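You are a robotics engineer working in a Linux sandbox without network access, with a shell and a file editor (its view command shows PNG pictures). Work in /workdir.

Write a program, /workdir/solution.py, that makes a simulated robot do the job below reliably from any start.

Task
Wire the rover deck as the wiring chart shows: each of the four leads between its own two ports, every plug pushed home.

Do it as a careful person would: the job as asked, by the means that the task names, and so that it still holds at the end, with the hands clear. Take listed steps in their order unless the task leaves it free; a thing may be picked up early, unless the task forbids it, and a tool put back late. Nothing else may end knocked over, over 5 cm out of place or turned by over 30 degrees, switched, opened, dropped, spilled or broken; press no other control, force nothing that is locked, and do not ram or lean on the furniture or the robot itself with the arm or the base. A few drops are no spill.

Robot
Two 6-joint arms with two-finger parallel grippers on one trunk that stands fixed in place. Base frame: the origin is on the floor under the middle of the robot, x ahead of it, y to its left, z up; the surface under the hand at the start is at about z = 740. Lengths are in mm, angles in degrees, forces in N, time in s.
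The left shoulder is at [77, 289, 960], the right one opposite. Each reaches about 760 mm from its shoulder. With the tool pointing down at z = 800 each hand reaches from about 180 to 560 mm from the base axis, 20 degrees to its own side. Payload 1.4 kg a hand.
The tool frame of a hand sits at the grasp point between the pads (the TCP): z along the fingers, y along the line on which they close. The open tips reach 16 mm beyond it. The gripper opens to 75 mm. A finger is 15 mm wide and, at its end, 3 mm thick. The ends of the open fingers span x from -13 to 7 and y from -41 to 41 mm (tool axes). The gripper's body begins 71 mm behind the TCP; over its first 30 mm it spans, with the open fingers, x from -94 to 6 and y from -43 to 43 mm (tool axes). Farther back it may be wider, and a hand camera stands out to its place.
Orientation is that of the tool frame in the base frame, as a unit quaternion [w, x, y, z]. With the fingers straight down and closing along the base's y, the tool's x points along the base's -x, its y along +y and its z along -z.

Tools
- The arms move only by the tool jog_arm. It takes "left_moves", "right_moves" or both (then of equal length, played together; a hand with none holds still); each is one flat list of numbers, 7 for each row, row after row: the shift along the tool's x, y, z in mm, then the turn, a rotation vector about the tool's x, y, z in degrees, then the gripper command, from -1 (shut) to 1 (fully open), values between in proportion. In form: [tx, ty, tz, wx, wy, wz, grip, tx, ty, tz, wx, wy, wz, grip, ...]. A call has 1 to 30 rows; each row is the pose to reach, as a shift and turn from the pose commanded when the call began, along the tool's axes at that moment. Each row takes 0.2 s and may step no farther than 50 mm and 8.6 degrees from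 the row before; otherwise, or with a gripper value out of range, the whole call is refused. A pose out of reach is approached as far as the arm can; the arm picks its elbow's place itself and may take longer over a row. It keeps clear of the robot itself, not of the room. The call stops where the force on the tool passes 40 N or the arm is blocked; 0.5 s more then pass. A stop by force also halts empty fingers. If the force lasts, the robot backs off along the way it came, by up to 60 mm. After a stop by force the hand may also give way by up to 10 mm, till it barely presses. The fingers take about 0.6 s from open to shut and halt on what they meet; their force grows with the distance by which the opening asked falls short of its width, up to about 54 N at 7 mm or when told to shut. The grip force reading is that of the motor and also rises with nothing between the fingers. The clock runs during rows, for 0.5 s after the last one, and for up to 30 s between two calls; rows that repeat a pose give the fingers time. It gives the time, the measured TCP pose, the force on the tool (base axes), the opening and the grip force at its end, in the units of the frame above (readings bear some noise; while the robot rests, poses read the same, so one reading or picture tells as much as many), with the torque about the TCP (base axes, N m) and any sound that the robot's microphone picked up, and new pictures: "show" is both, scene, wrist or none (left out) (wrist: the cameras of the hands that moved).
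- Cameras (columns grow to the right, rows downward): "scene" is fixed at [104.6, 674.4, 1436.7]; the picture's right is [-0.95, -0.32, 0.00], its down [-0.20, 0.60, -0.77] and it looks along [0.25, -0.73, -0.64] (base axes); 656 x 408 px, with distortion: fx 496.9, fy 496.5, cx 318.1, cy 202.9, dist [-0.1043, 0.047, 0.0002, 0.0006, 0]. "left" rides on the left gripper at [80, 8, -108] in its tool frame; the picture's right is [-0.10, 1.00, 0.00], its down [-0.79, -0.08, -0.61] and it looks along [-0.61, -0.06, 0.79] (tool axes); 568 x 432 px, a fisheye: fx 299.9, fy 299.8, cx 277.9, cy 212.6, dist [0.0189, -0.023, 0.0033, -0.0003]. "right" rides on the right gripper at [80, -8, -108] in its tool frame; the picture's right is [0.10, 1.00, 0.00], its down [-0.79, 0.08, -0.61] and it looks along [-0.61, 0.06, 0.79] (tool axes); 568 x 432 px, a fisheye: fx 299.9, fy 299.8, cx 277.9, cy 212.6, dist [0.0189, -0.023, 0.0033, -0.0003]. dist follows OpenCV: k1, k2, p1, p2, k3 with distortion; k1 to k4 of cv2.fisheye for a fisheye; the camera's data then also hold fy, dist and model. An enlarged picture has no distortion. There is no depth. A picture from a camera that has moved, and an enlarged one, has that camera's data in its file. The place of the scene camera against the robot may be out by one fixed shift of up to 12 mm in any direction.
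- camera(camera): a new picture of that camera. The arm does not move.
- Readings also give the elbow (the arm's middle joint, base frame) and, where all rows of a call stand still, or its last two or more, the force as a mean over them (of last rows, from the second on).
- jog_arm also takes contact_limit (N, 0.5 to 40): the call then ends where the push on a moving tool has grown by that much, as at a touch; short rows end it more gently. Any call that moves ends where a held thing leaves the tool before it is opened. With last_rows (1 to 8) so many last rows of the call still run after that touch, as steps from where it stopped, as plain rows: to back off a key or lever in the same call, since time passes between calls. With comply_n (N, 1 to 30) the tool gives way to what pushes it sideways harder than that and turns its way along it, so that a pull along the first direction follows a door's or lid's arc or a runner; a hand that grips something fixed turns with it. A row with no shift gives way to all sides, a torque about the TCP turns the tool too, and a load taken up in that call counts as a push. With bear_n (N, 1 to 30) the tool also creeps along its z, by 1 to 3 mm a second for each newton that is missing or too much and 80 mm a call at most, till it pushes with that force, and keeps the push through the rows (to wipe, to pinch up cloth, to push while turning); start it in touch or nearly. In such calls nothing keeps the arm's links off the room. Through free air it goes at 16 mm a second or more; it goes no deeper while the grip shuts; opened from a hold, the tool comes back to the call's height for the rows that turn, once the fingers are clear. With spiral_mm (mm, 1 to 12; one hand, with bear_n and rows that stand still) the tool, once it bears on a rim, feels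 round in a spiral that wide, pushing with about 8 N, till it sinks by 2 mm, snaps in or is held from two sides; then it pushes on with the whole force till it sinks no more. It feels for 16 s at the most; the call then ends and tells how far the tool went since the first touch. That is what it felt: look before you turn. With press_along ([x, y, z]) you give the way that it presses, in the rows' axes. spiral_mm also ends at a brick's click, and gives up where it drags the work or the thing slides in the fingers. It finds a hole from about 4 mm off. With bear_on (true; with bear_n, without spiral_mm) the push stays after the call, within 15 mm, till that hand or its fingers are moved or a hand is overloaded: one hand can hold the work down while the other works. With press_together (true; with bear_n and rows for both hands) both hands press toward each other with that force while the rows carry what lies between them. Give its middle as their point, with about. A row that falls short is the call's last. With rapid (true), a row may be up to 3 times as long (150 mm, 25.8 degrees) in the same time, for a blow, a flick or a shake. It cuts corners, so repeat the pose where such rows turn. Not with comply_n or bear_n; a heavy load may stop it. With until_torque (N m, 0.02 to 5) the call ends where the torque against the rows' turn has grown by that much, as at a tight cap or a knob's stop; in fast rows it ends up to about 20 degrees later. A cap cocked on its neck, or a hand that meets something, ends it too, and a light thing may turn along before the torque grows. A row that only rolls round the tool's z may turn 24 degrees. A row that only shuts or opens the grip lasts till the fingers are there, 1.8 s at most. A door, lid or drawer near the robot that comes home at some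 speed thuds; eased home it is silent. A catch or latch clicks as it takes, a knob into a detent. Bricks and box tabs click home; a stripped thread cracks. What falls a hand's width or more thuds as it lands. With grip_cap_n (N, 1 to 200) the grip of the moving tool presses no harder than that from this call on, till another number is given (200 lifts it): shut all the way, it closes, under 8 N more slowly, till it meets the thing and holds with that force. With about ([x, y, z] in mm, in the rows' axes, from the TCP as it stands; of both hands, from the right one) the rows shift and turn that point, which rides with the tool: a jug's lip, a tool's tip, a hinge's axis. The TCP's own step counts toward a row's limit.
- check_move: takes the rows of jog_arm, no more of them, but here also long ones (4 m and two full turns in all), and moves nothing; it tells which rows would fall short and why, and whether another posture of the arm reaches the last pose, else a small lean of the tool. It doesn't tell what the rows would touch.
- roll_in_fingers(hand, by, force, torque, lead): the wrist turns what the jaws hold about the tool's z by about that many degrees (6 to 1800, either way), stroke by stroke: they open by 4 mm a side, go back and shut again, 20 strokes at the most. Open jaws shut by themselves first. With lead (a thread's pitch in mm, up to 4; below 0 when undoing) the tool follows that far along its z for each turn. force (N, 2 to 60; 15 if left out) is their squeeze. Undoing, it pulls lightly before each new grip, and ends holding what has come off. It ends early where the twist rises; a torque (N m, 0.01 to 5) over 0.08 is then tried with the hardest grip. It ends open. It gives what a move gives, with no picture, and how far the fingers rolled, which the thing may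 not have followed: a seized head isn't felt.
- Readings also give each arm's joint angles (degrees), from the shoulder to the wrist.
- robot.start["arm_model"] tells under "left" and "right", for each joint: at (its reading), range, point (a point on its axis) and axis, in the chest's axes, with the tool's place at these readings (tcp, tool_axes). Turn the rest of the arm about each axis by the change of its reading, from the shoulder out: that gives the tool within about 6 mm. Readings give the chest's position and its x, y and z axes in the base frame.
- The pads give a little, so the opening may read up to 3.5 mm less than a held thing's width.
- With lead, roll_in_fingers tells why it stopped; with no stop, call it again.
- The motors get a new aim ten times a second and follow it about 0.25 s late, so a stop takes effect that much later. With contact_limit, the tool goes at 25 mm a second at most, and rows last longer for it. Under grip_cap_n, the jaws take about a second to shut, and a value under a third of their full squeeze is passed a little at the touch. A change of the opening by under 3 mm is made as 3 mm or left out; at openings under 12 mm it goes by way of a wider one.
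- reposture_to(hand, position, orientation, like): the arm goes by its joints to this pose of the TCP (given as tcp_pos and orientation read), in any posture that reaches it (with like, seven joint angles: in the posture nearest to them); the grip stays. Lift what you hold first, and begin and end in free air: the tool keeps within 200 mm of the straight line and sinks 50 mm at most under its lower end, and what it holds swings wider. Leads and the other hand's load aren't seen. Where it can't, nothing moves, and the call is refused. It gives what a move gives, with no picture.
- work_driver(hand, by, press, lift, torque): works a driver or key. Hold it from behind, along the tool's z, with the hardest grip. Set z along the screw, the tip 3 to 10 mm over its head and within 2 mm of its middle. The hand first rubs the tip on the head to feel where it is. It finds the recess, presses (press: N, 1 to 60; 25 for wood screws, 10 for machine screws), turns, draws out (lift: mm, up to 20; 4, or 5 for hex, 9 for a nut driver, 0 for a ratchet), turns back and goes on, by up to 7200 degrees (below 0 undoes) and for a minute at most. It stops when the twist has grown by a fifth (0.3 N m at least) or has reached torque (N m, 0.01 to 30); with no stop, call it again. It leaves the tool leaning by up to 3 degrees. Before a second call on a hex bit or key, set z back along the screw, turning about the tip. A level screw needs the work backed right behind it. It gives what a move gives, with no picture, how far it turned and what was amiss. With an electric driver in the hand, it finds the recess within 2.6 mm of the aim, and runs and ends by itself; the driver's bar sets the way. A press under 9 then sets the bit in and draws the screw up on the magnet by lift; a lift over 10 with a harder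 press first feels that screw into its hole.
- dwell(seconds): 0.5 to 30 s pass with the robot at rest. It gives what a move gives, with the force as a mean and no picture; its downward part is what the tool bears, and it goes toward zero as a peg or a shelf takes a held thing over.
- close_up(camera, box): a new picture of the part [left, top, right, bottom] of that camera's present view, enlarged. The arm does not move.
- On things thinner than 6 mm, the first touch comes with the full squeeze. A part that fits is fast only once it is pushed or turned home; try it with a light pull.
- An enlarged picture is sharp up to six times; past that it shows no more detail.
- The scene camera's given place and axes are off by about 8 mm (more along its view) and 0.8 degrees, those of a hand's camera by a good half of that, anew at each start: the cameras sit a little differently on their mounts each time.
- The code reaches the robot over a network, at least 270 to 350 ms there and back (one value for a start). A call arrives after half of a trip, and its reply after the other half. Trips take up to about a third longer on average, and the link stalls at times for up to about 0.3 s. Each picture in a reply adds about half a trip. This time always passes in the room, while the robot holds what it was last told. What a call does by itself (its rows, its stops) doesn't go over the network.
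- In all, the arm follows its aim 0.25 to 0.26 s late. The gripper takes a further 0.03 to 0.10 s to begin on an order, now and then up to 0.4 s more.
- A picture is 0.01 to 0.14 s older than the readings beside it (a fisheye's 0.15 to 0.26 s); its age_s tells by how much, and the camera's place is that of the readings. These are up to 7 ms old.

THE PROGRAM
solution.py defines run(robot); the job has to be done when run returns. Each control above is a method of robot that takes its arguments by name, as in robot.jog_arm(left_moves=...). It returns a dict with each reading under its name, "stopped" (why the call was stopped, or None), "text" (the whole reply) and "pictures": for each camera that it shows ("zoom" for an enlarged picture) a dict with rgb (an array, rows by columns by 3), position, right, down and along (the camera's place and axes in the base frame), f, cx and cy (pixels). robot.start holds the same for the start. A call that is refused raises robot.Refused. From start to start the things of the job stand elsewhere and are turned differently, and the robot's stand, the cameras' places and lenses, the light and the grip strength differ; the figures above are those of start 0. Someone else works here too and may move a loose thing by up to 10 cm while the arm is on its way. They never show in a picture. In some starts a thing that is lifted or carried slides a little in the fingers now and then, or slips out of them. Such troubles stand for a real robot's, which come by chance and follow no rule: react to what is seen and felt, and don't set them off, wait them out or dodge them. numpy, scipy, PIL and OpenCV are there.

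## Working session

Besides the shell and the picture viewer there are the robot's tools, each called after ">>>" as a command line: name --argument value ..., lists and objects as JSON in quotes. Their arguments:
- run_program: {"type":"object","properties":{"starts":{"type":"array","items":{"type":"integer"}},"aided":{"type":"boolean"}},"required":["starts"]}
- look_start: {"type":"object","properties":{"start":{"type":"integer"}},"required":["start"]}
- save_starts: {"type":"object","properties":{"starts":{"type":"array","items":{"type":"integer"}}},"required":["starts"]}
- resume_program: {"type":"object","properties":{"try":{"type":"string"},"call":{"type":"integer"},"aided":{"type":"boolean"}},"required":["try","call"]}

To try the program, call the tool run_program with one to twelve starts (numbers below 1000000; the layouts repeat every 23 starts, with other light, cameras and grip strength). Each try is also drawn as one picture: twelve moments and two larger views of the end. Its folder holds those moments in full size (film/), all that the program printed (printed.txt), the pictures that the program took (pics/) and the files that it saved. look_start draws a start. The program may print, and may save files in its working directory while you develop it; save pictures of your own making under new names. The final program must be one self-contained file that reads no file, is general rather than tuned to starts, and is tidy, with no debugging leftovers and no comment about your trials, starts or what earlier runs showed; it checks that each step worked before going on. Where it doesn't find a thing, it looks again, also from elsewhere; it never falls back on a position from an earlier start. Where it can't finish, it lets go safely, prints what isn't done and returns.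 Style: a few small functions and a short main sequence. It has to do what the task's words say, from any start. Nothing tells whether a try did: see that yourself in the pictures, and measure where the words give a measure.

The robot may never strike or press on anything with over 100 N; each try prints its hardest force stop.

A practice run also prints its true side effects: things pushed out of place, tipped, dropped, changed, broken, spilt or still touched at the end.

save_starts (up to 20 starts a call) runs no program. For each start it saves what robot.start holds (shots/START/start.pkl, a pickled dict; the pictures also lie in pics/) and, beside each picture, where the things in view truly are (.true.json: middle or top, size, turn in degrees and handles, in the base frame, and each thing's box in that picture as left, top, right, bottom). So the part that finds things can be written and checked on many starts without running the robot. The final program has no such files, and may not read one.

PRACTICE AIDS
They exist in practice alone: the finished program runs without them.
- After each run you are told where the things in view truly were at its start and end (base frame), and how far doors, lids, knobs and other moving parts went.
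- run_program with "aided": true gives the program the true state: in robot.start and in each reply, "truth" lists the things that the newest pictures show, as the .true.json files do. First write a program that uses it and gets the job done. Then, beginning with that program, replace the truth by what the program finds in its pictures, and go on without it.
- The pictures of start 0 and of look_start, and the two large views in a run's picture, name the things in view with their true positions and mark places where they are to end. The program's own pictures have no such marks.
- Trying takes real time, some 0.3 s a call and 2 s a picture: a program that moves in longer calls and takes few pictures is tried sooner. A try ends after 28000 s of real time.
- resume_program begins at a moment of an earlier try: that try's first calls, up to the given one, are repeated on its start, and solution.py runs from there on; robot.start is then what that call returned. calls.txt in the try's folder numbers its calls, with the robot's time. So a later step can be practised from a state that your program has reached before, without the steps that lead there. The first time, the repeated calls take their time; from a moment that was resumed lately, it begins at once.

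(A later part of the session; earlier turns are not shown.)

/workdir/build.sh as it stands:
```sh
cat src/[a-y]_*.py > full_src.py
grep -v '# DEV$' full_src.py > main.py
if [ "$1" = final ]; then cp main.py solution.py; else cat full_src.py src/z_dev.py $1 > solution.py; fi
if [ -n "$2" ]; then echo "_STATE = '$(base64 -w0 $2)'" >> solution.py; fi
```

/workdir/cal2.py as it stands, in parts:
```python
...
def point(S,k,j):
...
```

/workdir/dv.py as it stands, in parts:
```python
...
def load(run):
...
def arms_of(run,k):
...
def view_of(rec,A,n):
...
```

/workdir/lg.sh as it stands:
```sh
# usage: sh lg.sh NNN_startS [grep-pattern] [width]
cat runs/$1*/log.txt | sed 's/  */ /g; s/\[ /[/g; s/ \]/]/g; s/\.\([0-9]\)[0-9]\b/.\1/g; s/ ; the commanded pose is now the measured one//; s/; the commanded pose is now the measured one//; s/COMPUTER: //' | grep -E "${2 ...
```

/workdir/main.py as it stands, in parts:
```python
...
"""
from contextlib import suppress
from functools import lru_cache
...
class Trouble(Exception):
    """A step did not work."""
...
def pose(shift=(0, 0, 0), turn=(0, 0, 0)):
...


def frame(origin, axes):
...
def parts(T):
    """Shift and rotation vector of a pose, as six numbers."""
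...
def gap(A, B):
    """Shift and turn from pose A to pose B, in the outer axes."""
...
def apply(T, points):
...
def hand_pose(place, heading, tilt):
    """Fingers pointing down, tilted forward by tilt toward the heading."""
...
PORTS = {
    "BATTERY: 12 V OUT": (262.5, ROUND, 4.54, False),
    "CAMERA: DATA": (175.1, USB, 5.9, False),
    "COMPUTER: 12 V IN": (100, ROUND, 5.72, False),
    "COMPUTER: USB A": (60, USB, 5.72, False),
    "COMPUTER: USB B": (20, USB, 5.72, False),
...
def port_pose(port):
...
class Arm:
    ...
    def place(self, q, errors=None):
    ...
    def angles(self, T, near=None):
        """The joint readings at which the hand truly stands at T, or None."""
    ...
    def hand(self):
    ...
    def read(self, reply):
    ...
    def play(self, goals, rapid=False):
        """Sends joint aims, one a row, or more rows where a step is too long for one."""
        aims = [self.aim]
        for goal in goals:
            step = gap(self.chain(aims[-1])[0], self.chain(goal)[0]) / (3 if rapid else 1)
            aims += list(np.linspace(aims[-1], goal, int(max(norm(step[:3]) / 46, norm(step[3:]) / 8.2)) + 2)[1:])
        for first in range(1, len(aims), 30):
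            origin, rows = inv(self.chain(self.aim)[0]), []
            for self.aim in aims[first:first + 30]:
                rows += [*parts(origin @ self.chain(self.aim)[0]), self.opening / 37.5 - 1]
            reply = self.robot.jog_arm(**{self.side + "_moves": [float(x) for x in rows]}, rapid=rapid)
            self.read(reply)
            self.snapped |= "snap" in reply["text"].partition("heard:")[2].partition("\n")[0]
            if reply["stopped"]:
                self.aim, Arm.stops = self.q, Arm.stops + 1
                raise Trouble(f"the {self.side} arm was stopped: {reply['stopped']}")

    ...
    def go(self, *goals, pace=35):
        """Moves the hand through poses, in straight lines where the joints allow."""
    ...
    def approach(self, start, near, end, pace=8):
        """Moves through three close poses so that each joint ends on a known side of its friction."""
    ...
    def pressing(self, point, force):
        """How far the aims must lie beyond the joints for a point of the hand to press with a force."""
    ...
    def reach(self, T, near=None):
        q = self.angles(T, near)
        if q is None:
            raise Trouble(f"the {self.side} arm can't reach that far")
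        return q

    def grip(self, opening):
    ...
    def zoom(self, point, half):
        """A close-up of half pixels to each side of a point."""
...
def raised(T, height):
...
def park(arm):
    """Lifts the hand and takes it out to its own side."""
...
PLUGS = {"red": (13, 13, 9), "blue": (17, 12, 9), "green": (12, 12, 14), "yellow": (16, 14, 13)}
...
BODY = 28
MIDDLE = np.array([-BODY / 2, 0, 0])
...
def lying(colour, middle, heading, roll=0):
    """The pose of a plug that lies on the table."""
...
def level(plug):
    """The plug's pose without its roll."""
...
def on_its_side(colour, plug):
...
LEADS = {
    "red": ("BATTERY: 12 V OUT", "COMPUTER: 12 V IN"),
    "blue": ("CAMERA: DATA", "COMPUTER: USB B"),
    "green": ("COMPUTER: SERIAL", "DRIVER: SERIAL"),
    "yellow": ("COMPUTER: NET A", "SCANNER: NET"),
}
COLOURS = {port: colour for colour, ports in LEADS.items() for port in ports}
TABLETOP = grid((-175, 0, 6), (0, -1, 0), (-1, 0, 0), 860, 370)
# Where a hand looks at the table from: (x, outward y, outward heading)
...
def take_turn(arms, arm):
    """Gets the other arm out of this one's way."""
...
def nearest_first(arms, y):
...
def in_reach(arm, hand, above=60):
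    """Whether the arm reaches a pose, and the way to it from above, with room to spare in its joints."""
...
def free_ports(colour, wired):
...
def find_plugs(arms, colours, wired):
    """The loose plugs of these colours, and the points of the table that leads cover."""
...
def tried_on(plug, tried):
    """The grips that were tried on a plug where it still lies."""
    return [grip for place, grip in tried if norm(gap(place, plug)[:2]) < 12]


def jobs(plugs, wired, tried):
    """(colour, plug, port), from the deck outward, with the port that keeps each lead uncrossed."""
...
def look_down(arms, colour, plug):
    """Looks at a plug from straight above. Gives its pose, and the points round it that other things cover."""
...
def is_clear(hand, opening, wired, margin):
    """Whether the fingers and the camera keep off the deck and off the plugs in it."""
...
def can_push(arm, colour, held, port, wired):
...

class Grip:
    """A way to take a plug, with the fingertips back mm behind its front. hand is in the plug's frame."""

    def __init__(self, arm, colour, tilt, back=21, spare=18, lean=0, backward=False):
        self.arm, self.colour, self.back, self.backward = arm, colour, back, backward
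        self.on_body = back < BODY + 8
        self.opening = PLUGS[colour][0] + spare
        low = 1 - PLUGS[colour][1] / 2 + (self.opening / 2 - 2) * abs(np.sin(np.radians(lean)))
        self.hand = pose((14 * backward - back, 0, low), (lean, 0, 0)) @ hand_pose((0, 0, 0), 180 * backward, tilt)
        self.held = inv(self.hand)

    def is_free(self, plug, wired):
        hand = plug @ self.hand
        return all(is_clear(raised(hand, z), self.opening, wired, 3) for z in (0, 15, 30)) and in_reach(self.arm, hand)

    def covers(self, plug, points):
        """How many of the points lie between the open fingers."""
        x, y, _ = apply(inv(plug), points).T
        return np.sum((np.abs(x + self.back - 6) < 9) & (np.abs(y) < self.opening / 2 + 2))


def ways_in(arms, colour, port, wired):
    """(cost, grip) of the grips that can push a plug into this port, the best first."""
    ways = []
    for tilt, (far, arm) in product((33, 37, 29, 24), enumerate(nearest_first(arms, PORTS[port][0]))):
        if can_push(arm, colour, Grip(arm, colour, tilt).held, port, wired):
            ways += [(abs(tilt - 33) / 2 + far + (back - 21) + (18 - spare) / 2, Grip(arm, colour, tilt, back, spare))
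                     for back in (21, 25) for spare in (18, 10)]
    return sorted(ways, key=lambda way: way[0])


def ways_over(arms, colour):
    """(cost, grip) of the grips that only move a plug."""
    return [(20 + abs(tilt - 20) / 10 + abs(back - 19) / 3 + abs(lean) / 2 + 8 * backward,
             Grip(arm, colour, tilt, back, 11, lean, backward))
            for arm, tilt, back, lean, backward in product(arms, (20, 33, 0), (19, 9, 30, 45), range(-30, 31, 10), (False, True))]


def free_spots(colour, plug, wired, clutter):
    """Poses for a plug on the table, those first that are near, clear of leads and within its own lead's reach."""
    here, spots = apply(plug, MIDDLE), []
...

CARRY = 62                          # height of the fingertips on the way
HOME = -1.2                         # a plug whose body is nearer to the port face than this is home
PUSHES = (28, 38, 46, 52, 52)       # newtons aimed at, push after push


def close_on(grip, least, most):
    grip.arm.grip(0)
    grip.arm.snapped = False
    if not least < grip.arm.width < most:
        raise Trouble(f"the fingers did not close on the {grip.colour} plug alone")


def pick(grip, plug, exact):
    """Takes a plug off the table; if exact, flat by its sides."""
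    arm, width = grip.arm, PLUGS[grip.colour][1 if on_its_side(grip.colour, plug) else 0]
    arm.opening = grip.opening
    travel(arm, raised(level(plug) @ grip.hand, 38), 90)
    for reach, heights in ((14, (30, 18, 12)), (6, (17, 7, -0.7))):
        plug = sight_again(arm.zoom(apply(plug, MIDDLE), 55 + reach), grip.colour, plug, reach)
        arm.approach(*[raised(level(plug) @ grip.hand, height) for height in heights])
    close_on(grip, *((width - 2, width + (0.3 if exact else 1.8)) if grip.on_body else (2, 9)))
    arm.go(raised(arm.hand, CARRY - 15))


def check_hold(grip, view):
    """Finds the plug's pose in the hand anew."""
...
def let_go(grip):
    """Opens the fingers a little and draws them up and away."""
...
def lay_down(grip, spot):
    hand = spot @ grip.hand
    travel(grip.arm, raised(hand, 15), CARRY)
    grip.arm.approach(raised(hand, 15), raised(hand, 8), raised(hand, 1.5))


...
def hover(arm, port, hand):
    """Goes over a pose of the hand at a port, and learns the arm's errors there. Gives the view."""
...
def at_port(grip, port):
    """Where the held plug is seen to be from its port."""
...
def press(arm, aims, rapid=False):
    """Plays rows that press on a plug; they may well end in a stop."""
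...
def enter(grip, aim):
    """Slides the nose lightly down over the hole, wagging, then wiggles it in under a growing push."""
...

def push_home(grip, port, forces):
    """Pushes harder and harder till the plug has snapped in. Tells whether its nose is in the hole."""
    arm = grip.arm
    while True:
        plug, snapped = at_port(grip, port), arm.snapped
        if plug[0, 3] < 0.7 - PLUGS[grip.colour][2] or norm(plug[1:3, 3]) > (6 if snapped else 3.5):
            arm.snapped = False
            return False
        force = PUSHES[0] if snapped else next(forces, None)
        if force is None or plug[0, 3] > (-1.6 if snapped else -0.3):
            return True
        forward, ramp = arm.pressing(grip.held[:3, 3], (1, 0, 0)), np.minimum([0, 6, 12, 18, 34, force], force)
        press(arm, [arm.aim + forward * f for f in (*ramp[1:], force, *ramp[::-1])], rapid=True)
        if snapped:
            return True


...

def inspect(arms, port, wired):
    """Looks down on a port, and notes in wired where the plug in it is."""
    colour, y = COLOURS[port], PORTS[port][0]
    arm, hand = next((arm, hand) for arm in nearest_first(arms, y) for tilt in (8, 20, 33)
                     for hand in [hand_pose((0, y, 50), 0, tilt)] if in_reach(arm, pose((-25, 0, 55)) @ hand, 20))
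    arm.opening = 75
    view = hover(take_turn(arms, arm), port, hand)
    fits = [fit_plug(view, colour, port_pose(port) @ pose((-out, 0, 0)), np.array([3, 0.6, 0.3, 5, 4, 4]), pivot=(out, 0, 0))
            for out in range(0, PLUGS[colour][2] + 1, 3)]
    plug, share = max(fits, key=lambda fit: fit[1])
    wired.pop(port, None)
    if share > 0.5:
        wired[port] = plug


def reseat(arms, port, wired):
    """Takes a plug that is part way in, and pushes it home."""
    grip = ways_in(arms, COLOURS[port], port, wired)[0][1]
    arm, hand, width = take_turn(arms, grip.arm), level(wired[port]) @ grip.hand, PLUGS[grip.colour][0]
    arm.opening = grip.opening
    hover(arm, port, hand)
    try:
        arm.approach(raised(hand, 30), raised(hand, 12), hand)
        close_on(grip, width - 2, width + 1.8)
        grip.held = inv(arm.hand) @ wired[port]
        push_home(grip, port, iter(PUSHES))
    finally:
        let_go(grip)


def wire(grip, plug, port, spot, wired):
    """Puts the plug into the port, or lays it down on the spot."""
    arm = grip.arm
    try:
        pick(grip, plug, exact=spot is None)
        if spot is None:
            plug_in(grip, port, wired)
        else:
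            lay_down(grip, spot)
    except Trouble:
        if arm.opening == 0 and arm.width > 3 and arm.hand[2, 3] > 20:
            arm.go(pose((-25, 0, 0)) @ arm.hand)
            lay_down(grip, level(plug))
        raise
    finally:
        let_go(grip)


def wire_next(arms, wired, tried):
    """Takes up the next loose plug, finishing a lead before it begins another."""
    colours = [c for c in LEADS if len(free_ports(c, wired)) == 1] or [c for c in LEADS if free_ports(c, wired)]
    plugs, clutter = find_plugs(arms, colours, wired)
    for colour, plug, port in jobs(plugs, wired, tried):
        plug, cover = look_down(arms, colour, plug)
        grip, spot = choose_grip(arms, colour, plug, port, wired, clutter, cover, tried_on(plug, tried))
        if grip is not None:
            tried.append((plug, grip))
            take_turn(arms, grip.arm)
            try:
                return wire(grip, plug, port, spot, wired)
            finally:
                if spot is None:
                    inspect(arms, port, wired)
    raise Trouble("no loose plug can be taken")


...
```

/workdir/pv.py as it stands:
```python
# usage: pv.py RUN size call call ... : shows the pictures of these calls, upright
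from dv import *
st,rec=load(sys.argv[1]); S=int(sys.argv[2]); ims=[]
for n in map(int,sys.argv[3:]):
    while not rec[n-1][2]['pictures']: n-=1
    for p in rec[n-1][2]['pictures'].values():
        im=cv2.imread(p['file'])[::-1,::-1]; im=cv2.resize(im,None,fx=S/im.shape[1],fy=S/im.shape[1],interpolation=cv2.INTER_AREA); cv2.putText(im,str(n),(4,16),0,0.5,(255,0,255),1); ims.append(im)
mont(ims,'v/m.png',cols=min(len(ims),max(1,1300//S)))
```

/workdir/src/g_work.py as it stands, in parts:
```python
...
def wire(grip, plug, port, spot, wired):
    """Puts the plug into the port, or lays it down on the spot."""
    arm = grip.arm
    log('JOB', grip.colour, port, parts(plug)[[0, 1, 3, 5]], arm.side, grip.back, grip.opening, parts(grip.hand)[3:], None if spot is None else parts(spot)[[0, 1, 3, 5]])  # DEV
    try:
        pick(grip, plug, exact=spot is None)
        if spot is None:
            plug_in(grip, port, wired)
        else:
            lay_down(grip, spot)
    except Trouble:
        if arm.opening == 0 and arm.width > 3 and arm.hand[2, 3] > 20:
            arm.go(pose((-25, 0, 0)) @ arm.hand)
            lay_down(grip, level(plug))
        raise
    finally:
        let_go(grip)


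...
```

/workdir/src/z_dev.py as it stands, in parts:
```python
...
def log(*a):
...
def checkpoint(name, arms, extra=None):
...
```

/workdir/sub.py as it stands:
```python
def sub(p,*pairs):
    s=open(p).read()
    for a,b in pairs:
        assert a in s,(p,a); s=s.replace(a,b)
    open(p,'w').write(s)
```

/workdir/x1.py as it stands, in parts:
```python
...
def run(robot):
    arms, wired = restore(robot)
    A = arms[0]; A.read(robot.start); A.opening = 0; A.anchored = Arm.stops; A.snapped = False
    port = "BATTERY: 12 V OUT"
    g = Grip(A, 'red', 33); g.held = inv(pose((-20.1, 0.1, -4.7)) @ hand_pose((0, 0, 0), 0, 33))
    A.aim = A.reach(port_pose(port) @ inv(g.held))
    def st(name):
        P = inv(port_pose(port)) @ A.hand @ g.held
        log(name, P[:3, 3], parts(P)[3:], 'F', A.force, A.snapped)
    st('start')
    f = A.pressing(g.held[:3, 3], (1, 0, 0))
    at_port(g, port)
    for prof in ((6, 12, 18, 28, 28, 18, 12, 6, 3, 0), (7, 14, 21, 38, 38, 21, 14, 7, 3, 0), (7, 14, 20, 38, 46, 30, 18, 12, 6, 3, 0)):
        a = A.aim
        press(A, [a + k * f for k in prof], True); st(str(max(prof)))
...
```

```bash
cd /workdir && python3 - <<'EOF'
from dv import *
from main import *
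st,rec=load('028_start15'); arms,_=arms_of('027_start15',9); A=arms[0]
held=inv(pose((-20.1,0.1,-4.7))@hand_pose((0,0,0),0,33)); P0=inv(port_pose('BATTERY: 12 V OUT'))
for n,(name,kw,r,t) in enumerate(rec[:8],1):
    if name=='jog_arm': A.read(r); print(n,'reply',(P0@A.hand@held)[:3,3],r['time'], A.q)
    else: v=view_of(rec,A,n); print(n,'pic',(P0@A.place(v.q)@held)[:3,3], r.get('time'), list(r['pictures'].values())[0].get('age_s'))
print(rec[3][2]['text'][:900])
EOF
```

```text
1 pic [-2.19  0.12 -0.01] None 0.17
2 reply [-2.26 -0.35  0.61] 637.4 [  4.06  34.21 110.08   3.75  90.04   6.91]
3 pic [-2.35 -0.39  0.47] None 0.187
4 reply [-18.3   -1.37  -0.22] 640.1 [  4.22  32.96 110.95   7.09  89.74   6.66]
5 pic [-8.24 -0.4   0.97] None 0.178
6 reply [-12.33  -0.65  30.46] 642.8 [  4.02  25.56 120.34  -5.39  89.63   6.83]
7 pic [-2.68 -1.06 27.49] None 0.189
8 reply [ 5.08 -1.76 15.41] 644.9 [  4.1   30.64 117.11  -7.73  89.87   6.95]
time: 640.1
left_tcp_pos: [493.1, 262.1, 787.5]
left_orientation: [0.249, -0.02, 0.968, -0.026]
left_contact_force: [-3.8, 0.3, 0.9]
left_moment: [0.08, 0.04, 0.05]
left_grip_width: 12.0
left_grasp_force: 51.1
left_joint angles: [4.2, 32.9, 0.0, 111.1, 7.0, 89.8, 6.7]
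left_elbow: [223.1, 288.1, 1182.1]
right_tcp_pos: [275.5, -341.2, 944.9]
right_orientation: [0.0, 0.0, 1.0, -0.003]
right_contact_force: [-1.7, 0.2, 0.8]
right_moment: [-0.02, -0.05, 0.01]
right_grip_width: 74.7
right_grasp_force: 0.1
right_joint angles: [-8.8, -1.5, 0.0, 114.1, 67.4, 90.3, -8.8]
right_elbow: [73.1, -301.9, 1224.0]
left joints allow a turn about the tool's z of: [130.0, -110.0]
chest position: [0.2, 0.0, 960.0]
chest axes: [[1.0, -0.0002, 0.0001], [0.0002, 1.0, 0.0], [-0.0001, 0.0, 1.0]]
heard: pop
stops so far: 7
stopped in row 7 (left hand): the arm was blocked; the commanded pose is now the measured one
```

```bash
cd /workdir && python3 - <<'EOF'
s=open('x1.py').read()
a=s.index('    for prof in'); 
s=s[:a]+'''    for prof, rapid in (((7, 14, 20, 20, 20, 20, 14, 7, 3, 0), True), ((7, 14, 20, 30, 20, 14, 7, 3, 0), True), ((7, 14, 19, 38, 19, 14, 7, 3, 0), True), ((6, 12, 18, 24, 18, 12, 6, 3, 0), False), ((6, 12, 18, 24, 24, 24, 18, 12, 6, 3, 0), False), ((7, 14, 23, 42, 23, 14, 7, 3, 0), True)):
        a = A.aim
        press(A, [a + k * f for k in prof], rapid); st(str(prof))
    let_go(g); inspect(arms, port, wired)
'''
open('x1.py','w').write(s)
EOF
sh build.sh x1.py runs/027_start15/cp_9.pkl
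```

```text
(no output)
```

>>> resume_program --try "runs/027_start15" --call 304

```text
start 15: the program ran to its end; ended at 661 s after 12 calls; force stops 0; side effects: none; picture: runs/029_start15/film.png
truly, at the start (base frame, mm): red deck lead middle [438.0, 107.0, 743.0]; red plug middle [414.0, 14.0, 746.0], turned 154.0 degrees; red plug middle [456.0, -6.0, 746.0], turned 154.0 degrees; blue deck lead middle [498.0, 201.0, 743.0]; blue plug middle [458.0, 97.0, 746.0], turned 171.0 degrees; blue plug middle [503.0, 90.0, 746.0], turned 171.0 degrees; green deck lead middle [480.0, -203.0, 743.0]; green plug middle [421.0, -105.0, 746.0], turned 19.0 degrees; green plug middle [465.0, -90.0, 746.0], turned 19.0 degrees; yellow deck lead middle [374.0, -172.0, 743.0]; yellow plug middle [315.0, -64.0, 747.0], turned 18.0 degrees; yellow plug middle [359.0, -50.0, 747.0], turned 18.0 degrees
truly, at the end (base frame, mm): red deck lead middle [420.0, 150.0, 759.0]; red plug middle [509.0, 257.0, 775.0], turned -79.0 degrees; red plug middle [357.0, 9.0, 749.0], turned 80.0 degrees; blue deck lead middle [435.0, 114.0, 763.0]; blue plug middle [516.0, 174.0, 776.0], turned -88.0 degrees; blue plug middle [516.0, 21.0, 776.0], turned -92.0 degrees; green deck lead middle [426.0, -95.0, 763.0]; green plug middle [518.0, -172.0, 776.0], turned -90.0 degrees; green plug middle [518.0, -20.0, 776.0], turned -90.0 degrees; yellow deck lead middle [358.0, -176.0, 743.0]; yellow plug middle [315.0, -64.0, 747.0], turned 11.0 degrees; yellow plug middle [358.0, -51.0, 747.0], turned 15.0 degrees; gps receiver middle [460.0, 520.0, 748.0], turned -90.0 degrees; wiring chart middle [805.0, 20.0, 873.0], turned -90.0 degrees; teal mailer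 right inner wall middle [423.0, 617.0, 741.0], turned to 0.0 degrees (shut 90.0, open 0.0); teal mailer right wall top middle [423.0, 649.0, 741.0], turned to 0.0 degrees (shut 90.0, open 0.0)
truly, parts that move: teal mailer right inner wall turns from 90 (shut) to 0 (open) degrees: 0 at the start, 0 to 0 on the way, 0 at the end; teal mailer right wall top turns from 90 (shut) to 0 (open) degrees: 0 at the start, 0 to 0 on the way, 0 at the end
```

```bash
cd /workdir && sh lg.sh 029 . 170 | grep -v 'push\|reg'
```

```text
0 start [-1.6 0.4 0.6] [-0.8 0.2 1.] F [-2.9 -0.9 1.2] False
1 held 0.5 [-20.1 0.1 -4.7 -1.2 147.0 -0.0] 12.0
1 at [-2.3 -0.1 0.9 -1.1 0.3 -0.0] model [-1.6 0.0 0.6]
2 (7, 14, 20, 20, 20, 20, 14, 7, 3, 0) [-1.7 0.0 0.4] [-0.4 0.3 -0.0] F [-3. 0.9 1.3] False
3 (7, 14, 20, 30, 20, 14, 7, 3, 0) [-1.6 -0.3 0.3] [-0.2 0.1 -0.3] F [-3. -0.3 2.2] False
4 REPLY stopped in row 7 (left hand): the arm was blocked []
4 (7, 14, 19, 38, 19, 14, 7, 3, 0) [-4.7 -0.9 1.0] [-0.3 1.0 -0.5] F [-3.8 0.4 -4.6] False
5 (6, 12, 18, 24, 18, 12, 6, 3, 0) [-1.3 -0.5 0.4] [-0.1 0. -0.5] F [-2.3 0.2 2.4] False
6 REPLY stopped in row 11 (left hand): the arm was blocked []
6 (6, 12, 18, 24, 24, 24, 18, 12, 6, 3, 0) [-3.4 -0.7 0.4] [-0.2 0.4 -0.6] F [-0.5 0.1 -4.4] False
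7 REPLY stopped in row 6 (left hand): the arm was blocked ['heard: pop']
7 (7, 14, 23, 42, 23, 14, 7, 3, 0) [-19.8 -0.9 0.4] [-0.2 2.3 -0.6] F [-6.6 0.5 2.2] False
12 inspect BATTERY: 12 V OUT 0.9 [-7.1 -2.0 -0.5 -7.4 -2.7 11.4]
12 real time 37.339619159698486 cpu 1.186946212 {'reposture_to': (1, 1), 'jog_arm': (9, 33), 'close_up': (2, 3)}
```

```bash
cd /workdir && python3 jb.py 027_start4 270 440; python3 jb.py 027_start21 | head -9;  sh lg.sh 027_start19 . 120 | awk '$1>=58 && $1<=88' | grep -v ' reg'
```

```text
w12.2 |-15.2S |-2.3S =>-1.6(1.0)
291 cp7 RESEAT 12 V OUT w12.2 |-3.6 |-3.5 |-2.3 |-2.4 |-3.0 |-3.4 =>-0.9(1.0)
311 cp8 @316 r 12 V [-201 20 r0 h-92] l b21 o31 (0 147 0) w12.2 |-14.0 |-5.8S |-0.9 =>0.2(1.0)
341 cp9 @357 y SCANN [-180 -115 r1 h93] r b45 o27 (0 160 0) ->[-201 -61 r0 h75] !yellow plug is not where it was
362 cp10 @376 y SCANN [-180 -115 r1 h93] r b45 o27 (0 160 0) ->[-201 -61 r0 h75] w6.7
388 cp11 @403 y SCANN [-219 -62 r0 h98] r b21 o34 (0 147 0) w15.0 |-21.9 |-4.6S |0.4 =>-0.3(1.0)
429 cp12
38 cp0 @54 b CAMER [-32 -6 r-2 h-93] l b19 o28 (2 159 14) ->[-76 -64 r0 h-75] w16.6
66 cp1 @95 g SERIA [-36 -136 r0 h74] r b21 o30 (0 147 0) w11.1 |-22.0 |-5.1S |-0.1 =>0.3(1.0)
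120 cp2 @125 g DRIVE [-38 -48 r-1 h17] r b21 o22 (0 147 0) w11.1 |-21.8S |-0.1 =>-0.1(1.0)
147 cp3 cand cand !blue plug is not where it was
178 cp4 cand cand !blue plug is not where it was
208 cp5 cand cand !blue plug is not where it was
239 cp6 cand cand !blue plug is not where it was
269 cp7 cand cand !blue plug is not where it was
299 cp8 cand cand !blue plug is not where it was
58 cover 18 0
58 JOB green DRIVER: SERIAL [-7.0 -46.5 -2.7 61.9] right 45 23 [-3.8 146.5 -12.8] [-71. 10.7 0. 50.]
60 pick [-12.4 -52.4 3.0 -2.3 -2.2 61.5] hand [4.7 5.2 44.7]
62 pick [-14.7 -51.0 3.3 -0.7 -0.4 62.0] hand [1.6 -0.5 12.3]
63 down [0.6 -0.3 1.3] [0.1 0.5 4.2]
64 width 0.0
66 TROUBLE the fingers did not close on the green plug alone
66 CHECKPOINT 1
86 cover 13 0
86 JOB green DRIVER: SERIAL [-5.6 -42.8 -3.0 63.7] right 45 23 [-3.8 146.5 -12.8] [-76.3 13.5 0. 75.]
88 TROUBLE the right arm can't reach that far
88 CHECKPOINT 2
```

```bash
cd /workdir && python3 pv.py 027_start4 300 403 405 407 409 413 431 433 436 >/dev/null; cp v/m.png v/m1.png; python3 pv.py 027_start21 300 54 56 58 68 70 72 176 178 >/dev/null; cp v/m.png v/m2.png; python3 pv.py 027_start19 300 58 60 62 86 >/dev/null; python3 -c "
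import cv2,numpy as np
a=[cv2.imread('v/'+n) for n in ('m1.png','m2.png','m.png')]; w=max(x.shape[1] for x in a)
cv2.imwrite('v/m3.png',np.vstack([np.pad(x,((0,0),(0,w-x.shape[1]),(0,0))) for x in a]))"
```

```text
(no output)
```

View /workdir/v/m3.png

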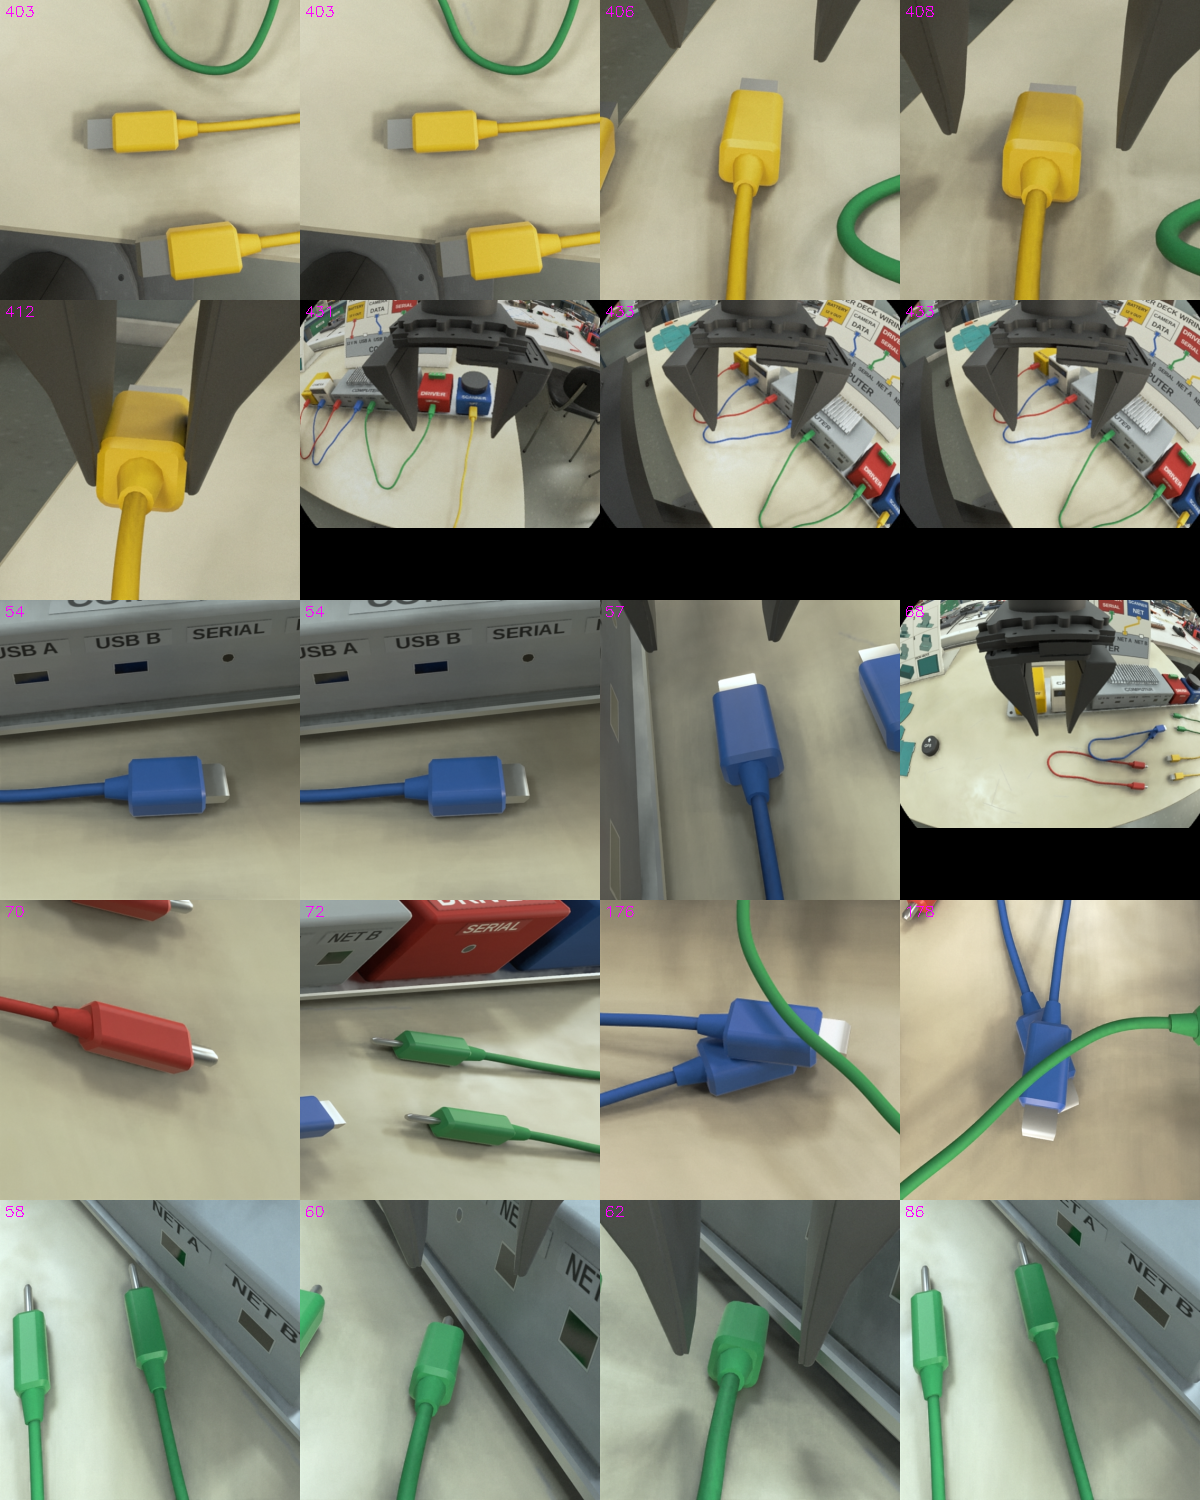

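```bash
cd /workdir && python3 jb.py 027_start13 | cut -c1-150; python3 jb.py 027_start18 | grep -B1 -A1 held | cut -c1-150; for s in 10 11 16 18 20; do python3 jb.py 027_start$s | grep -- '->\|RESEAT' | cut -c1-110; done
```

```text
38 cp0 cand @67 b CAMER [-19 89 r-1 h-61] l b19 o28 (4 147 13) ->[-71 14 r0 h-50] w16.2
78 cp1 @100 b CAMER [-49 39 r0 h-35] l b21 o27 (0 147 0) w16.1 |-15.4S |-1.5 =>0.2(1.0)
122 cp2 @127 b USB B [-78 66 r10 h-73] l b21 o35 (0 147 0) w16.2 |-16.3 |-5.7S |-1.1 =>-0.1(0.9)
151 cp3 @179 g SERIA [-62 -153 r-1 h87] r b21 o30 (0 147 0) w11.1 |-20.7S |-2.0S =>0.1(1.0)
203 cp4 @212 g DRIVE [-23 -137 r0 h-18] r b21 o30 (0 147 0) w11.1 |-19.7S |-1.0 =>-0.1(1.0)
233 cp5 @255 r BATTE [-174 35 r0 h-105] l b21 o31 (0 147 0) w12.0 =>none !left hand is held back
272 cp6 @293 r BATTE [-174 37 r1 h-108] l b21 o31 (0 147 0) w12.0 |-15.0 |-6.8S |-3.0S =>-1.1(1.0)
320 cp7 @325 r 12 V [-180 101 r1 h-130] l b21 o31 (0 147 0) w12.2 |-15.7S |-2.0S =>-0.1(1.0)
351 cp8 cand @372 y SCANN [-179 -131 r0 h117] r b21 o34 (0 147 0) w15.1 |-19.4 |-3.3S |1.2 =>0.3(1.0)
399 cp9 cand @418 y NET A [-215 -151 r1 h98] r b21 o34 (0 147 0) w15.1 |-20.4S |-0.5 =>0.1(1.0)
441 cp10 =>0.3(1.0) =>-0.1(1.0) =>0.1(1.0) =>0.2(1.0) =>-0.7(0.8) =>0.1(1.0) =>-0.1(1.0) =>-1.1(1.0)
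197 cp5 @202 b USB B [-134 22 r0 h-71] l b21 o35 (0 147 0) w16.2 |-15.4 |-4.4S |-0.5 =>0.7(1.0)
226 cp6 @236 y SCANN [-176 -60 r0 h59] r b21 o34 (0 147 0) c64 w15.1 =>none !right hand is held back
253 cp7 @263 y SCANN [-176 -61 r0 h65] r b21 o34 (0 147 0) w15.1 |-19.3S |0.8 =>0.2(1.0)
173 cp4 @183 y SCANN [-69 -20 r0 h72] r b30 o27 (0 160 0) c2 ->[-151 -11 r0 h75] w14.7
38 cp0 cand @54 b CAMER [-24 138 r0 h-58] l b19 o28 (4 147 13) ->[-71 64 r0 h-50] w16.3
66 cp1 cand cand cand cand @104 g DRIVE [-38 -115 r-1 h119] r b9 o23 (0 180 0) ->[-76 -86 r0 h75] w10.8
115 cp2 cand cand @149 b CAMER [-55 85 r0 h-42] l b9 o28 (0 160 0) c13 ->[-71 164 r0 h-50] w15.6
42 cp0 @58 g DRIVE [-39 11 r-3 h107] r b9 o23 (0 180 0) ->[-101 39 r0 h75] w10.8
38 cp0 @53 g DRIVE [-36 -33 r-2 h117] r b19 o23 (0 179 -16) ->[-101 -36 r0 h75] w11.2
138 cp3 @148 b CAMER [-82 31 r0 h-121] l b19 o28 (0 180 0) ->[-101 -14 r0 h-75] w16.2
397 cp12 RESEAT RA: DATA w16.2 |-2.4 |-1.3 |-1.8 |-2.5 =>-0.4(1.0)
266 cp7 RESEAT NER: NET w15.2 |-1.0S |1.2 =>-0.1(1.0)
310 cp9 RESEAT R: NET A w15.0 |-2.0 |-0.1 =>-0.2(1.0)
```

```bash
cd /workdir && sh lg.sh 027_start13 . 120 | awk '$1>=255 && $1<=272' | grep -v ' reg'; python3 pv.py 027_start13 300 255 260 264 293 >/dev/null; cp v/m.png v/m1.png; python3 pv.py 027_start18 300 236 241 245 263 >/dev/null; cat > cat.py <<'EOF'
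import cv2,numpy as np,sys
a=[cv2.imread('v/'+n+'.png') for n in sys.argv[1:]]; w=max(x.shape[1] for x in a)
cv2.imwrite('v/m3.png',np.vstack([np.pad(x,((0,0),(0,w-x.shape[1]),(0,0))) for x in a]))
EOF
python3 cat.py m1 m; python3 - <<'EOF'
from dv import *
from main import *
for run,cp,side,a,b in (('027_start13',5,0,262,268),('027_start18',6,1,243,249)):
    st,rec=load(run); arms,_=arms_of(run,cp); A=arms[side]
    for n in range(a,b):
        name,kw,r,t=rec[n-1]
        if name=='jog_arm': A.read(r); print(n,len(kw[A.side+'_moves'])//7,parts(A.hand).round(),A.force,A.width,[l for l in r['text'].split('\n') if 'row' in l])
EOF
```

```text
255 cover 0 0
255 JOB red BATTERY: 12 V OUT [-174.0 34.8 0.4 -104.5] left 21 31 [0. 147. 0.] None
258 pick [-173.6 32.1 7.5 -0.2 -0.6 -104.4] hand [-0.9 2.9 38.4]
260 pick [-172.9 32.4 8.5 -0.2 -0.9 -104.3] hand [-1.4 0.4 11.4]
261 down [-1.1 0.6 1.0] [-0.4 1.8 7.]
262 width 12.0
264 held 0.7 [-20.1 0.0 -4.8 -0.0 147.0 0.3] 12.0
272 inspect BATTERY: 12 V OUT 0.0 [0. 0. 0. 0. 0. 0.]
272 TROUBLE the left hand is held back
272 CHECKPOINT 6
262 2 [-166.   52.    4.  123.   95.  -36.] [-0.3  0.   3.5] 12.0 []
263 4 [-168.   52.   49.  123.   95.  -36.] [ 0.7 -0.9 -1.9] 12.0 []
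265 28 [-48. 233.  84.   2. 147.  -8.] [-3.1 -6.9 -1.4] 12.0 []
266 3 [-72. 225.  83.   2. 147. -11.] [ 4.4 -1.  -2.3] 12.0 []
267 30 [-169.   58.   16.  123.   96.  -36.] [ 0.5 -0.4  1.5] 12.0 []
243 2 [-187.  -78.    1.  -73.  131.   22.] [0.  0.1 3.6] 15.1 []
244 4 [-188.  -79.   44.  -74.  131.   22.] [-0.1 -0.8 -2.2] 15.1 []
246 16 [ -55. -225.   81.   -4.  148.    8.] [-3.1  4.4 -0.3] 15.1 []
247 3 [ -82. -220.   81.   -4.  148.   10.] [ 0.8  2.1 -2.6] 15.1 []
248 16 [-177.  -86.   16.  -72.  130.   19.] [ 0.6 -2.8  1.6] 15.1 []
```

View /workdir/v/m3.png

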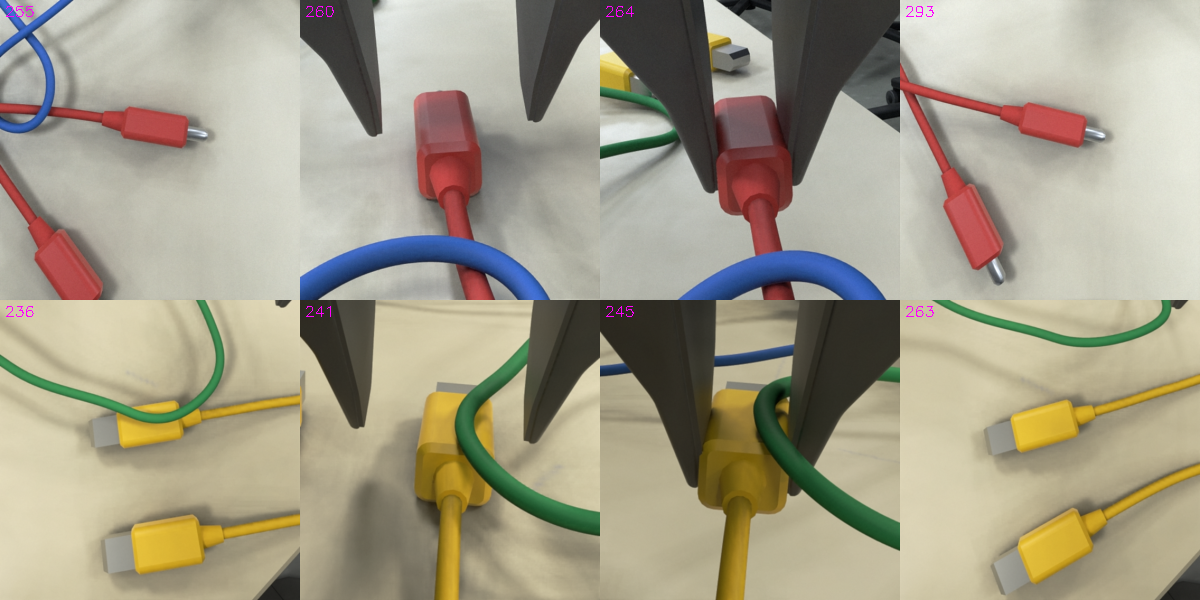

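```bash
cd /workdir && cp -r src old_src_027 && python3 - <<'EOF'
from sub import sub
def cut(p,a,b,new):
    s=open(p).read(); i=s.index(a); j=s.index(b,i) if b else len(s); open(p,'w').write(s[:i]+new+s[j:])
cut('src/f_plan.py','class Grip:',None,'''class Grip:
    """A way to take a plug, with the fingertips back mm behind its front. hand is in the plug's frame.

    The hand may lean and stand askew to keep off the deck: the plug comes straight as the fingers close.
    """

    def __init__(self, arm, colour, tilt, back=21, spare=18, lean=0, skew=0, backward=False):
        width, height, _ = PLUGS[colour]
        self.arm, self.colour, self.back, self.on_body = arm, colour, back, back < BODY + 8
        self.opening = width + max(spare, 8 + 0.42 * abs(skew))
        pads = pose((7 - back, 0, (1 if self.on_body else -1) - height / 2 + width * abs(lean) / 115))
        straight = hand_pose((7 if backward else -7, 0, 0), 180 * backward, tilt)
        self.hand = pads @ pose(turn=(0, 0, skew)) @ pose(turn=(lean, 0, 0)) @ straight
        self.held = inv(pads @ straight)

    def is_free(self, hand, wired):
        return all(is_clear(raised(hand, z), self.opening, wired, 3) for z in (0, 15, 30)) and in_reach(self.arm, hand)

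    def covers(self, plug, points):
        """How many of the points lie between the open fingers."""
        x, y, _ = apply(inv(plug), points).T
        return np.sum((np.abs(x + self.back - 6) < 9) & (np.abs(y) < self.opening / 2 + 2))


def ways_in(arms, colour, port, wired):
    """(cost, grip) of the grips that can push a plug into this port, the best first."""
    ways = []
    for tilt, (far, arm) in product((33, 37, 29, 24), enumerate(nearest_first(arms, PORTS[port][0]))):
        if can_push(arm, colour, Grip(arm, colour, tilt).held, port, wired):
            ways += [(abs(tilt - 33) / 2 + far + back - 21 + (18 - spare) / 4 + abs(lean) / 3 + abs(skew) / 4,
                      Grip(arm, colour, tilt, back, spare, lean, skew))
                     for back, spare, lean, skew in product((21, 25), (18, 10), range(-20, 21, 10), range(-24, 25, 12))]
    return sorted(ways, key=lambda way: way[0])


def ways_over(arms, colour):
    """(cost, grip) of the grips that only move a plug."""
    return [(25 + abs(tilt - 20) / 10 + abs(back - 19) / 3 + abs(lean) / 2 + 8 * backward,
             Grip(arm, colour, tilt, back, 11, lean, 0, backward))
            for arm, tilt, back, lean, backward in product(arms, (20, 33, 0), (19, 9, 30, 43), range(-30, 31, 10), (False, True))]


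def free_spots(colour, plug, others, wired, clutter):
    """Poses for a plug on the table, the best first: near, clear of leads, and of its other end as that is dragged."""
    here, spots = apply(plug, MIDDLE), []
    anchors = [apply(port_pose(port), (-37, 0, 0)) for port in LEADS[colour] if port in wired]
    clutter = clutter[norm(clutter - here, axis=1) > 20]
    for x, y, heading in product(range(-190, -70, 20), range(-250, 251, 25), range(-75, 76, 25)):
        shift = np.array([x, y, here[2]]) - here
        if 40 < norm(shift) < 260:
            spot, ahead = lying(colour, (x, y), heading), plug[:3, 0] * (plug[:3, 0] @ shift)
            dragged = [apply(other, MIDDLE) + move for other in others for move in (shift, shift / 2, ahead, ahead / 2)]
            things = np.vstack([clutter, *dragged])
            room = min(norm(things - apply(spot, (along, 0, 0)), axis=1).min(initial=99) for along in (5, -18))
            taut = max([norm(apply(spot, (-37, 0, 0)) - anchor) - 230 for anchor in anchors] + [0])
            over_edge = max([EDGE + 25 - point[0] for point in dragged] + [0])
            turn = norm(gap(level(plug), spot)[3:])
            spots.append((norm(shift) + 15 * max(0, 25 - room) + 5 * (taut + over_edge) + turn, spot))
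    return [spot for _, spot in sorted(spots, key=lambda s: s[0])]


def choose_grip(arms, colour, plug, port, wired, cover, spots, failed):
    """(cost, grip, spot): no spot if the grip brings the plug to the port, else one from which that can be done."""
    def cost(price, grip):
        repeats = sum((other.arm, other.back) == (grip.arm, grip.back) for other in failed if other)
        return price + 1.5 * grip.covers(level(plug), cover) + 3 * repeats ** 3

    direct, sideways = ways_in(arms, colour, port, wired), on_its_side(colour, plug)
    options = [(cost(*way), way[1], True) for way in direct if not sideways]
    options += [(cost(*way), way[1], False) for way in ways_over(arms, colour)]
    spots = (spot for spot in spots if any(g.is_free(spot @ g.hand, wired) for _, g in direct[:4]))
    spots = lru_cache(None)(lambda found=spots: list(islice(found, 40)))
    for price, grip, is_direct in sorted(options, key=lambda option: option[0]):
        if not grip.is_free(level(plug) @ grip.hand, wired):
            continue
        if is_direct:
            return price, grip, None
        for spot, roll in product(spots(), (52, -52) if sideways else (0,)):
            spot = raised(spot, 5 * sideways) @ pose(turn=(roll, 0, 0))
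            if grip.is_free(spot @ inv(grip.held), wired):
                return price, grip, spot
    raise Trouble(f"no hand gets at the {colour} plug")


''')
sub('src/f_plan.py',("TABLETOP = grid","EDGE = -250         # of the table, toward the robot\nTABLETOP = grid"))
cut('src/g_work.py','CARRY = 62','def close_on','''CARRY = 62                      # height of the fingertips on the way
# Newtons aimed at, row by row. The harder pushes end in a stop, whose recoil may draw the plug back.
GENTLE = (7, 14, 20, 20, 20, 14, 7, 3, 0)
PUSHES = [(7, 14, 20, 30, 20, 14, 7, 3, 0)] + [(6, 12, 18, 34, top, top, 34, 18, 6, 0) for top in (34, 42, 48, 53, 53)]


''')
cut('src/g_work.py','def push_home','def inspect','''def push(grip, forces):
    forward = grip.arm.pressing(grip.held[:3, 3], (1, 0, 0))
    press(grip.arm, [grip.arm.aim + forward * force for force in forces], rapid=True)


def push_home(grip, port, pushes):
    """Pushes harder and harder till the plug snaps in. Tells whether its nose has stayed in the hole."""
    while not grip.arm.snapped:
        plug = at_port(grip, port)
        if plug[0, 3] < 0.7 - PLUGS[grip.colour][2] or norm(plug[1:3, 3]) > 3.5:
            return False
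        if not pushes:
            break
        push(grip, pushes.pop(0))
    push(grip, GENTLE)
    return True


def seat(grip, port, wired):
    """Lines the held plug up with the port that it is near, and pushes it in."""
    arm, nose, pushes = grip.arm, PLUGS[grip.colour][2], list(PUSHES)
    for offset in (0, 0, 2, -2, 0):
        before = grip.held
        arm.approach(*[pose((-nose - room, 0, 0)) @ port_pose(port) @ inv(before) for room in (22, 12, 6)])
        miss = apply(at_port(grip, port) @ inv(grip.held) @ before, (nose, 0, 0)) + [6, -offset, -0.5]
        if not can_push(arm, grip.colour, grip.held @ pose((2, 0, 0)), port, wired):
            raise Trouble(f"the {grip.colour} plug has slid in the fingers")
        enter(grip, pose(-np.clip(miss, -6, 6)) @ port_pose(port))
        if push_home(grip, port, pushes):
            return
    raise Trouble(f"the {grip.colour} plug does not enter {port}")


def plug_in(grip, port, wired):
    """Carries the held plug to its port and seats it."""
    arm = grip.arm
    check_hold(grip, arm.zoom(apply(arm.hand @ grip.held, MIDDLE), 55))
    check_hold(grip, hover(arm, port, port_pose(port) @ inv(grip.held)))
    arm.go(pose((-PLUGS[grip.colour][2] - 25, 0, 8)) @ port_pose(port) @ inv(grip.held))
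    seat(grip, port, wired)


''')
cut('src/g_work.py','def reseat','def wire(','''def reseat(arms, port, wired, tried):
    """Takes a plug that is not quite in and presses it home, or else seats it anew."""
    plug, grip = wired[port], ways_in(arms, COLOURS[port], port, wired)[0][1]
    arm, hand, width = take_turn(arms, grip.arm), level(plug) @ grip.hand, PLUGS[grip.colour][0]
    nearly_in = plug[0, 3] > -3.5 and not tried_on(plug, tried)
    tried.append((plug, grip))
    log('RESEAT', port)  # DEV
    arm.opening = grip.opening
    hover(arm, port, hand)
    try:
        arm.approach(raised(hand, 30), raised(hand, 12), hand)
        close_on(grip, width - 2, width + 1.8)
        if nearly_in:
            push(grip, GENTLE)
        else:
            seat(grip, port, wired)
    finally:
        let_go(grip)
        inspect(arms, port, wired)


''')
cut('src/g_work.py','def wire_next','def run','''def next_job(arms, wired, tried):
    """(grip, plug, port, spot) for the next loose plug. A lead is finished before another is begun."""
    colours = [c for c in LEADS if len(free_ports(c, wired)) == 1 and len(tried) < 20] or [c for c in LEADS if free_ports(c, wired)]
    plugs, clutter = find_plugs(arms, colours, wired)
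    choices = []
    for colour, rough, port in jobs(plugs, wired, tried):
        if choices and colour != choices[0][1].colour:
            continue
        try:
            plug, cover = look_down(arms, colour, rough)
            spots = free_spots(colour, plug, [other for other in plugs[colour] if other is not rough], wired, clutter)
            price, grip, spot = choose_grip(arms, colour, plug, port, wired, cover, spots, tried_on(plug, tried))
        except Trouble as trouble:
            log('TROUBLE (skip)', trouble)  # DEV
            tried.append((rough, None))
            continue
        log('cover', len(cover), grip.covers(level(plug), cover), price)  # DEV
        choices.append((price, grip, plug, port, spot))
        if price < 20 or len(cover) < 20:
            break
    if not choices:
        raise Trouble("no loose plug can be taken")
    return min(choices, key=lambda choice: choice[0])[1:]


def wire_next(arms, wired, tried):
    grip, plug, port, spot = next_job(arms, wired, tried)
    tried.append((plug, grip))
    take_turn(arms, grip.arm)
    try:
        wire(grip, plug, port, spot, wired)
    finally:
        if spot is None:
            inspect(arms, port, wired)


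def not_home(wired, tried):
    """The ports whose plugs stand out. A little more is allowed of one that was pressed again."""
    return [port for port, plug in wired.items() if plug[0, 3] < (-1.4 if tried_on(plug, tried) else -0.8)]


def wire_all(arms, wired):
    troubles = 0  # DEV
    tried = []
    for turn in range(24):
        checkpoint(str(turn), arms, wired)  # DEV
        try:
            if not_home(wired, tried):
                reseat(arms, not_home(wired, tried)[0], wired, tried)
            elif len(wired) < len(COLOURS):
                wire_next(arms, wired, tried)
            else:
                for port in sorted(COLOURS, key=lambda port: PORTS[port][0]):
                    inspect(arms, port, wired)
                if len(wired) == len(COLOURS) and not not_home(wired, tried):
                    break
        except Trouble as trouble:
            print("Trying again:", trouble)
            log('TROUBLE', trouble)  # DEV
            troubles += 1  # DEV
            if troubles > 4: break  # DEV
    for arm in arms:
        park(arm)


''')
sub('src/g_work.py',("    hand = spot @ grip.hand\n","    hand = spot @ inv(grip.held)\n"),
 ("    close_on(grip, *((width - 2, width + (0.3 if exact else 1.8)) if grip.on_body else (2, 9)))","    close_on(grip, width - 2 if grip.on_body else 2, width + (0.3 if exact else 1.8))"),
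 ("arm.side, grip.back, grip.opening,","arm.side, grip.back, round(grip.opening),"))
sub('src/f_plan.py',("norm(gap(place, plug)[:2]) < 12","norm(gap(place, plug)[:3]) < 12"))
sub('src/c_arm.py',('''            self.snapped |= "snap" in reply["text"].partition("heard:")[2].partition("\\n")[0]
''','''            for sound in re.findall("snap|pop", reply["text"].partition("heard:")[2].partition("\\n")[0]):
                self.snapped = sound == "snap"
'''),('''        q = self.angles(T, near)
        if q is None:
            raise Trouble(f"the {self.side} arm can't reach that far")
        return q
''','''        for seed in (near, self.rest):
            q = self.angles(T, seed)
            if q is not None:
                return q
        raise Trouble(f"the {self.side} arm can't reach that far")
'''))
sub('src/a_base.py',("from contextlib","import re\nfrom contextlib"))
EOF
sh build.sh full.py; cat > t9.py <<'EOF'
from dv import *
from main import *
import json,time
arms,_=arms_of('027_start10',0)
b0=[A.base.copy() for A in arms]; off=arms[0].base[:3,3]+arms[0].errors[:3]
for s in range(23):
    t=json.load(open(glob.glob(f'/workdir/shots/{s}/pics/*scene.true.json')[0]))['things']
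    if s==0: print({x['name'] for x in t})
    break
EOF
python3 t9.py; ls /workdir/*.py | xargs -n1 basename | tr '\n' ' '; grep -l "deck" t*.py | head
```

```text
{'green deck lead', 'red deck lead', 'yellow deck lead', 'red plug', 'blue deck lead', 'yellow plug', 'green plug', 'blue plug'}
cal0.py cal1.py cal2.py cal3.py cal4.py cat.py dev.py dv.py e1.py e2.py e3.py e4.py e5.py e6.py e7.py e8.py e9.py ent.py font.py full.py full_src.py fv.py jb.py lib.py main.py mont.py pv.py res.py solution.py sub.py t1.py t2.py t3.py t4.py t5.py t6.py t7.py t8.py t9.py tr.py x1.py t1.py
t7.py
```

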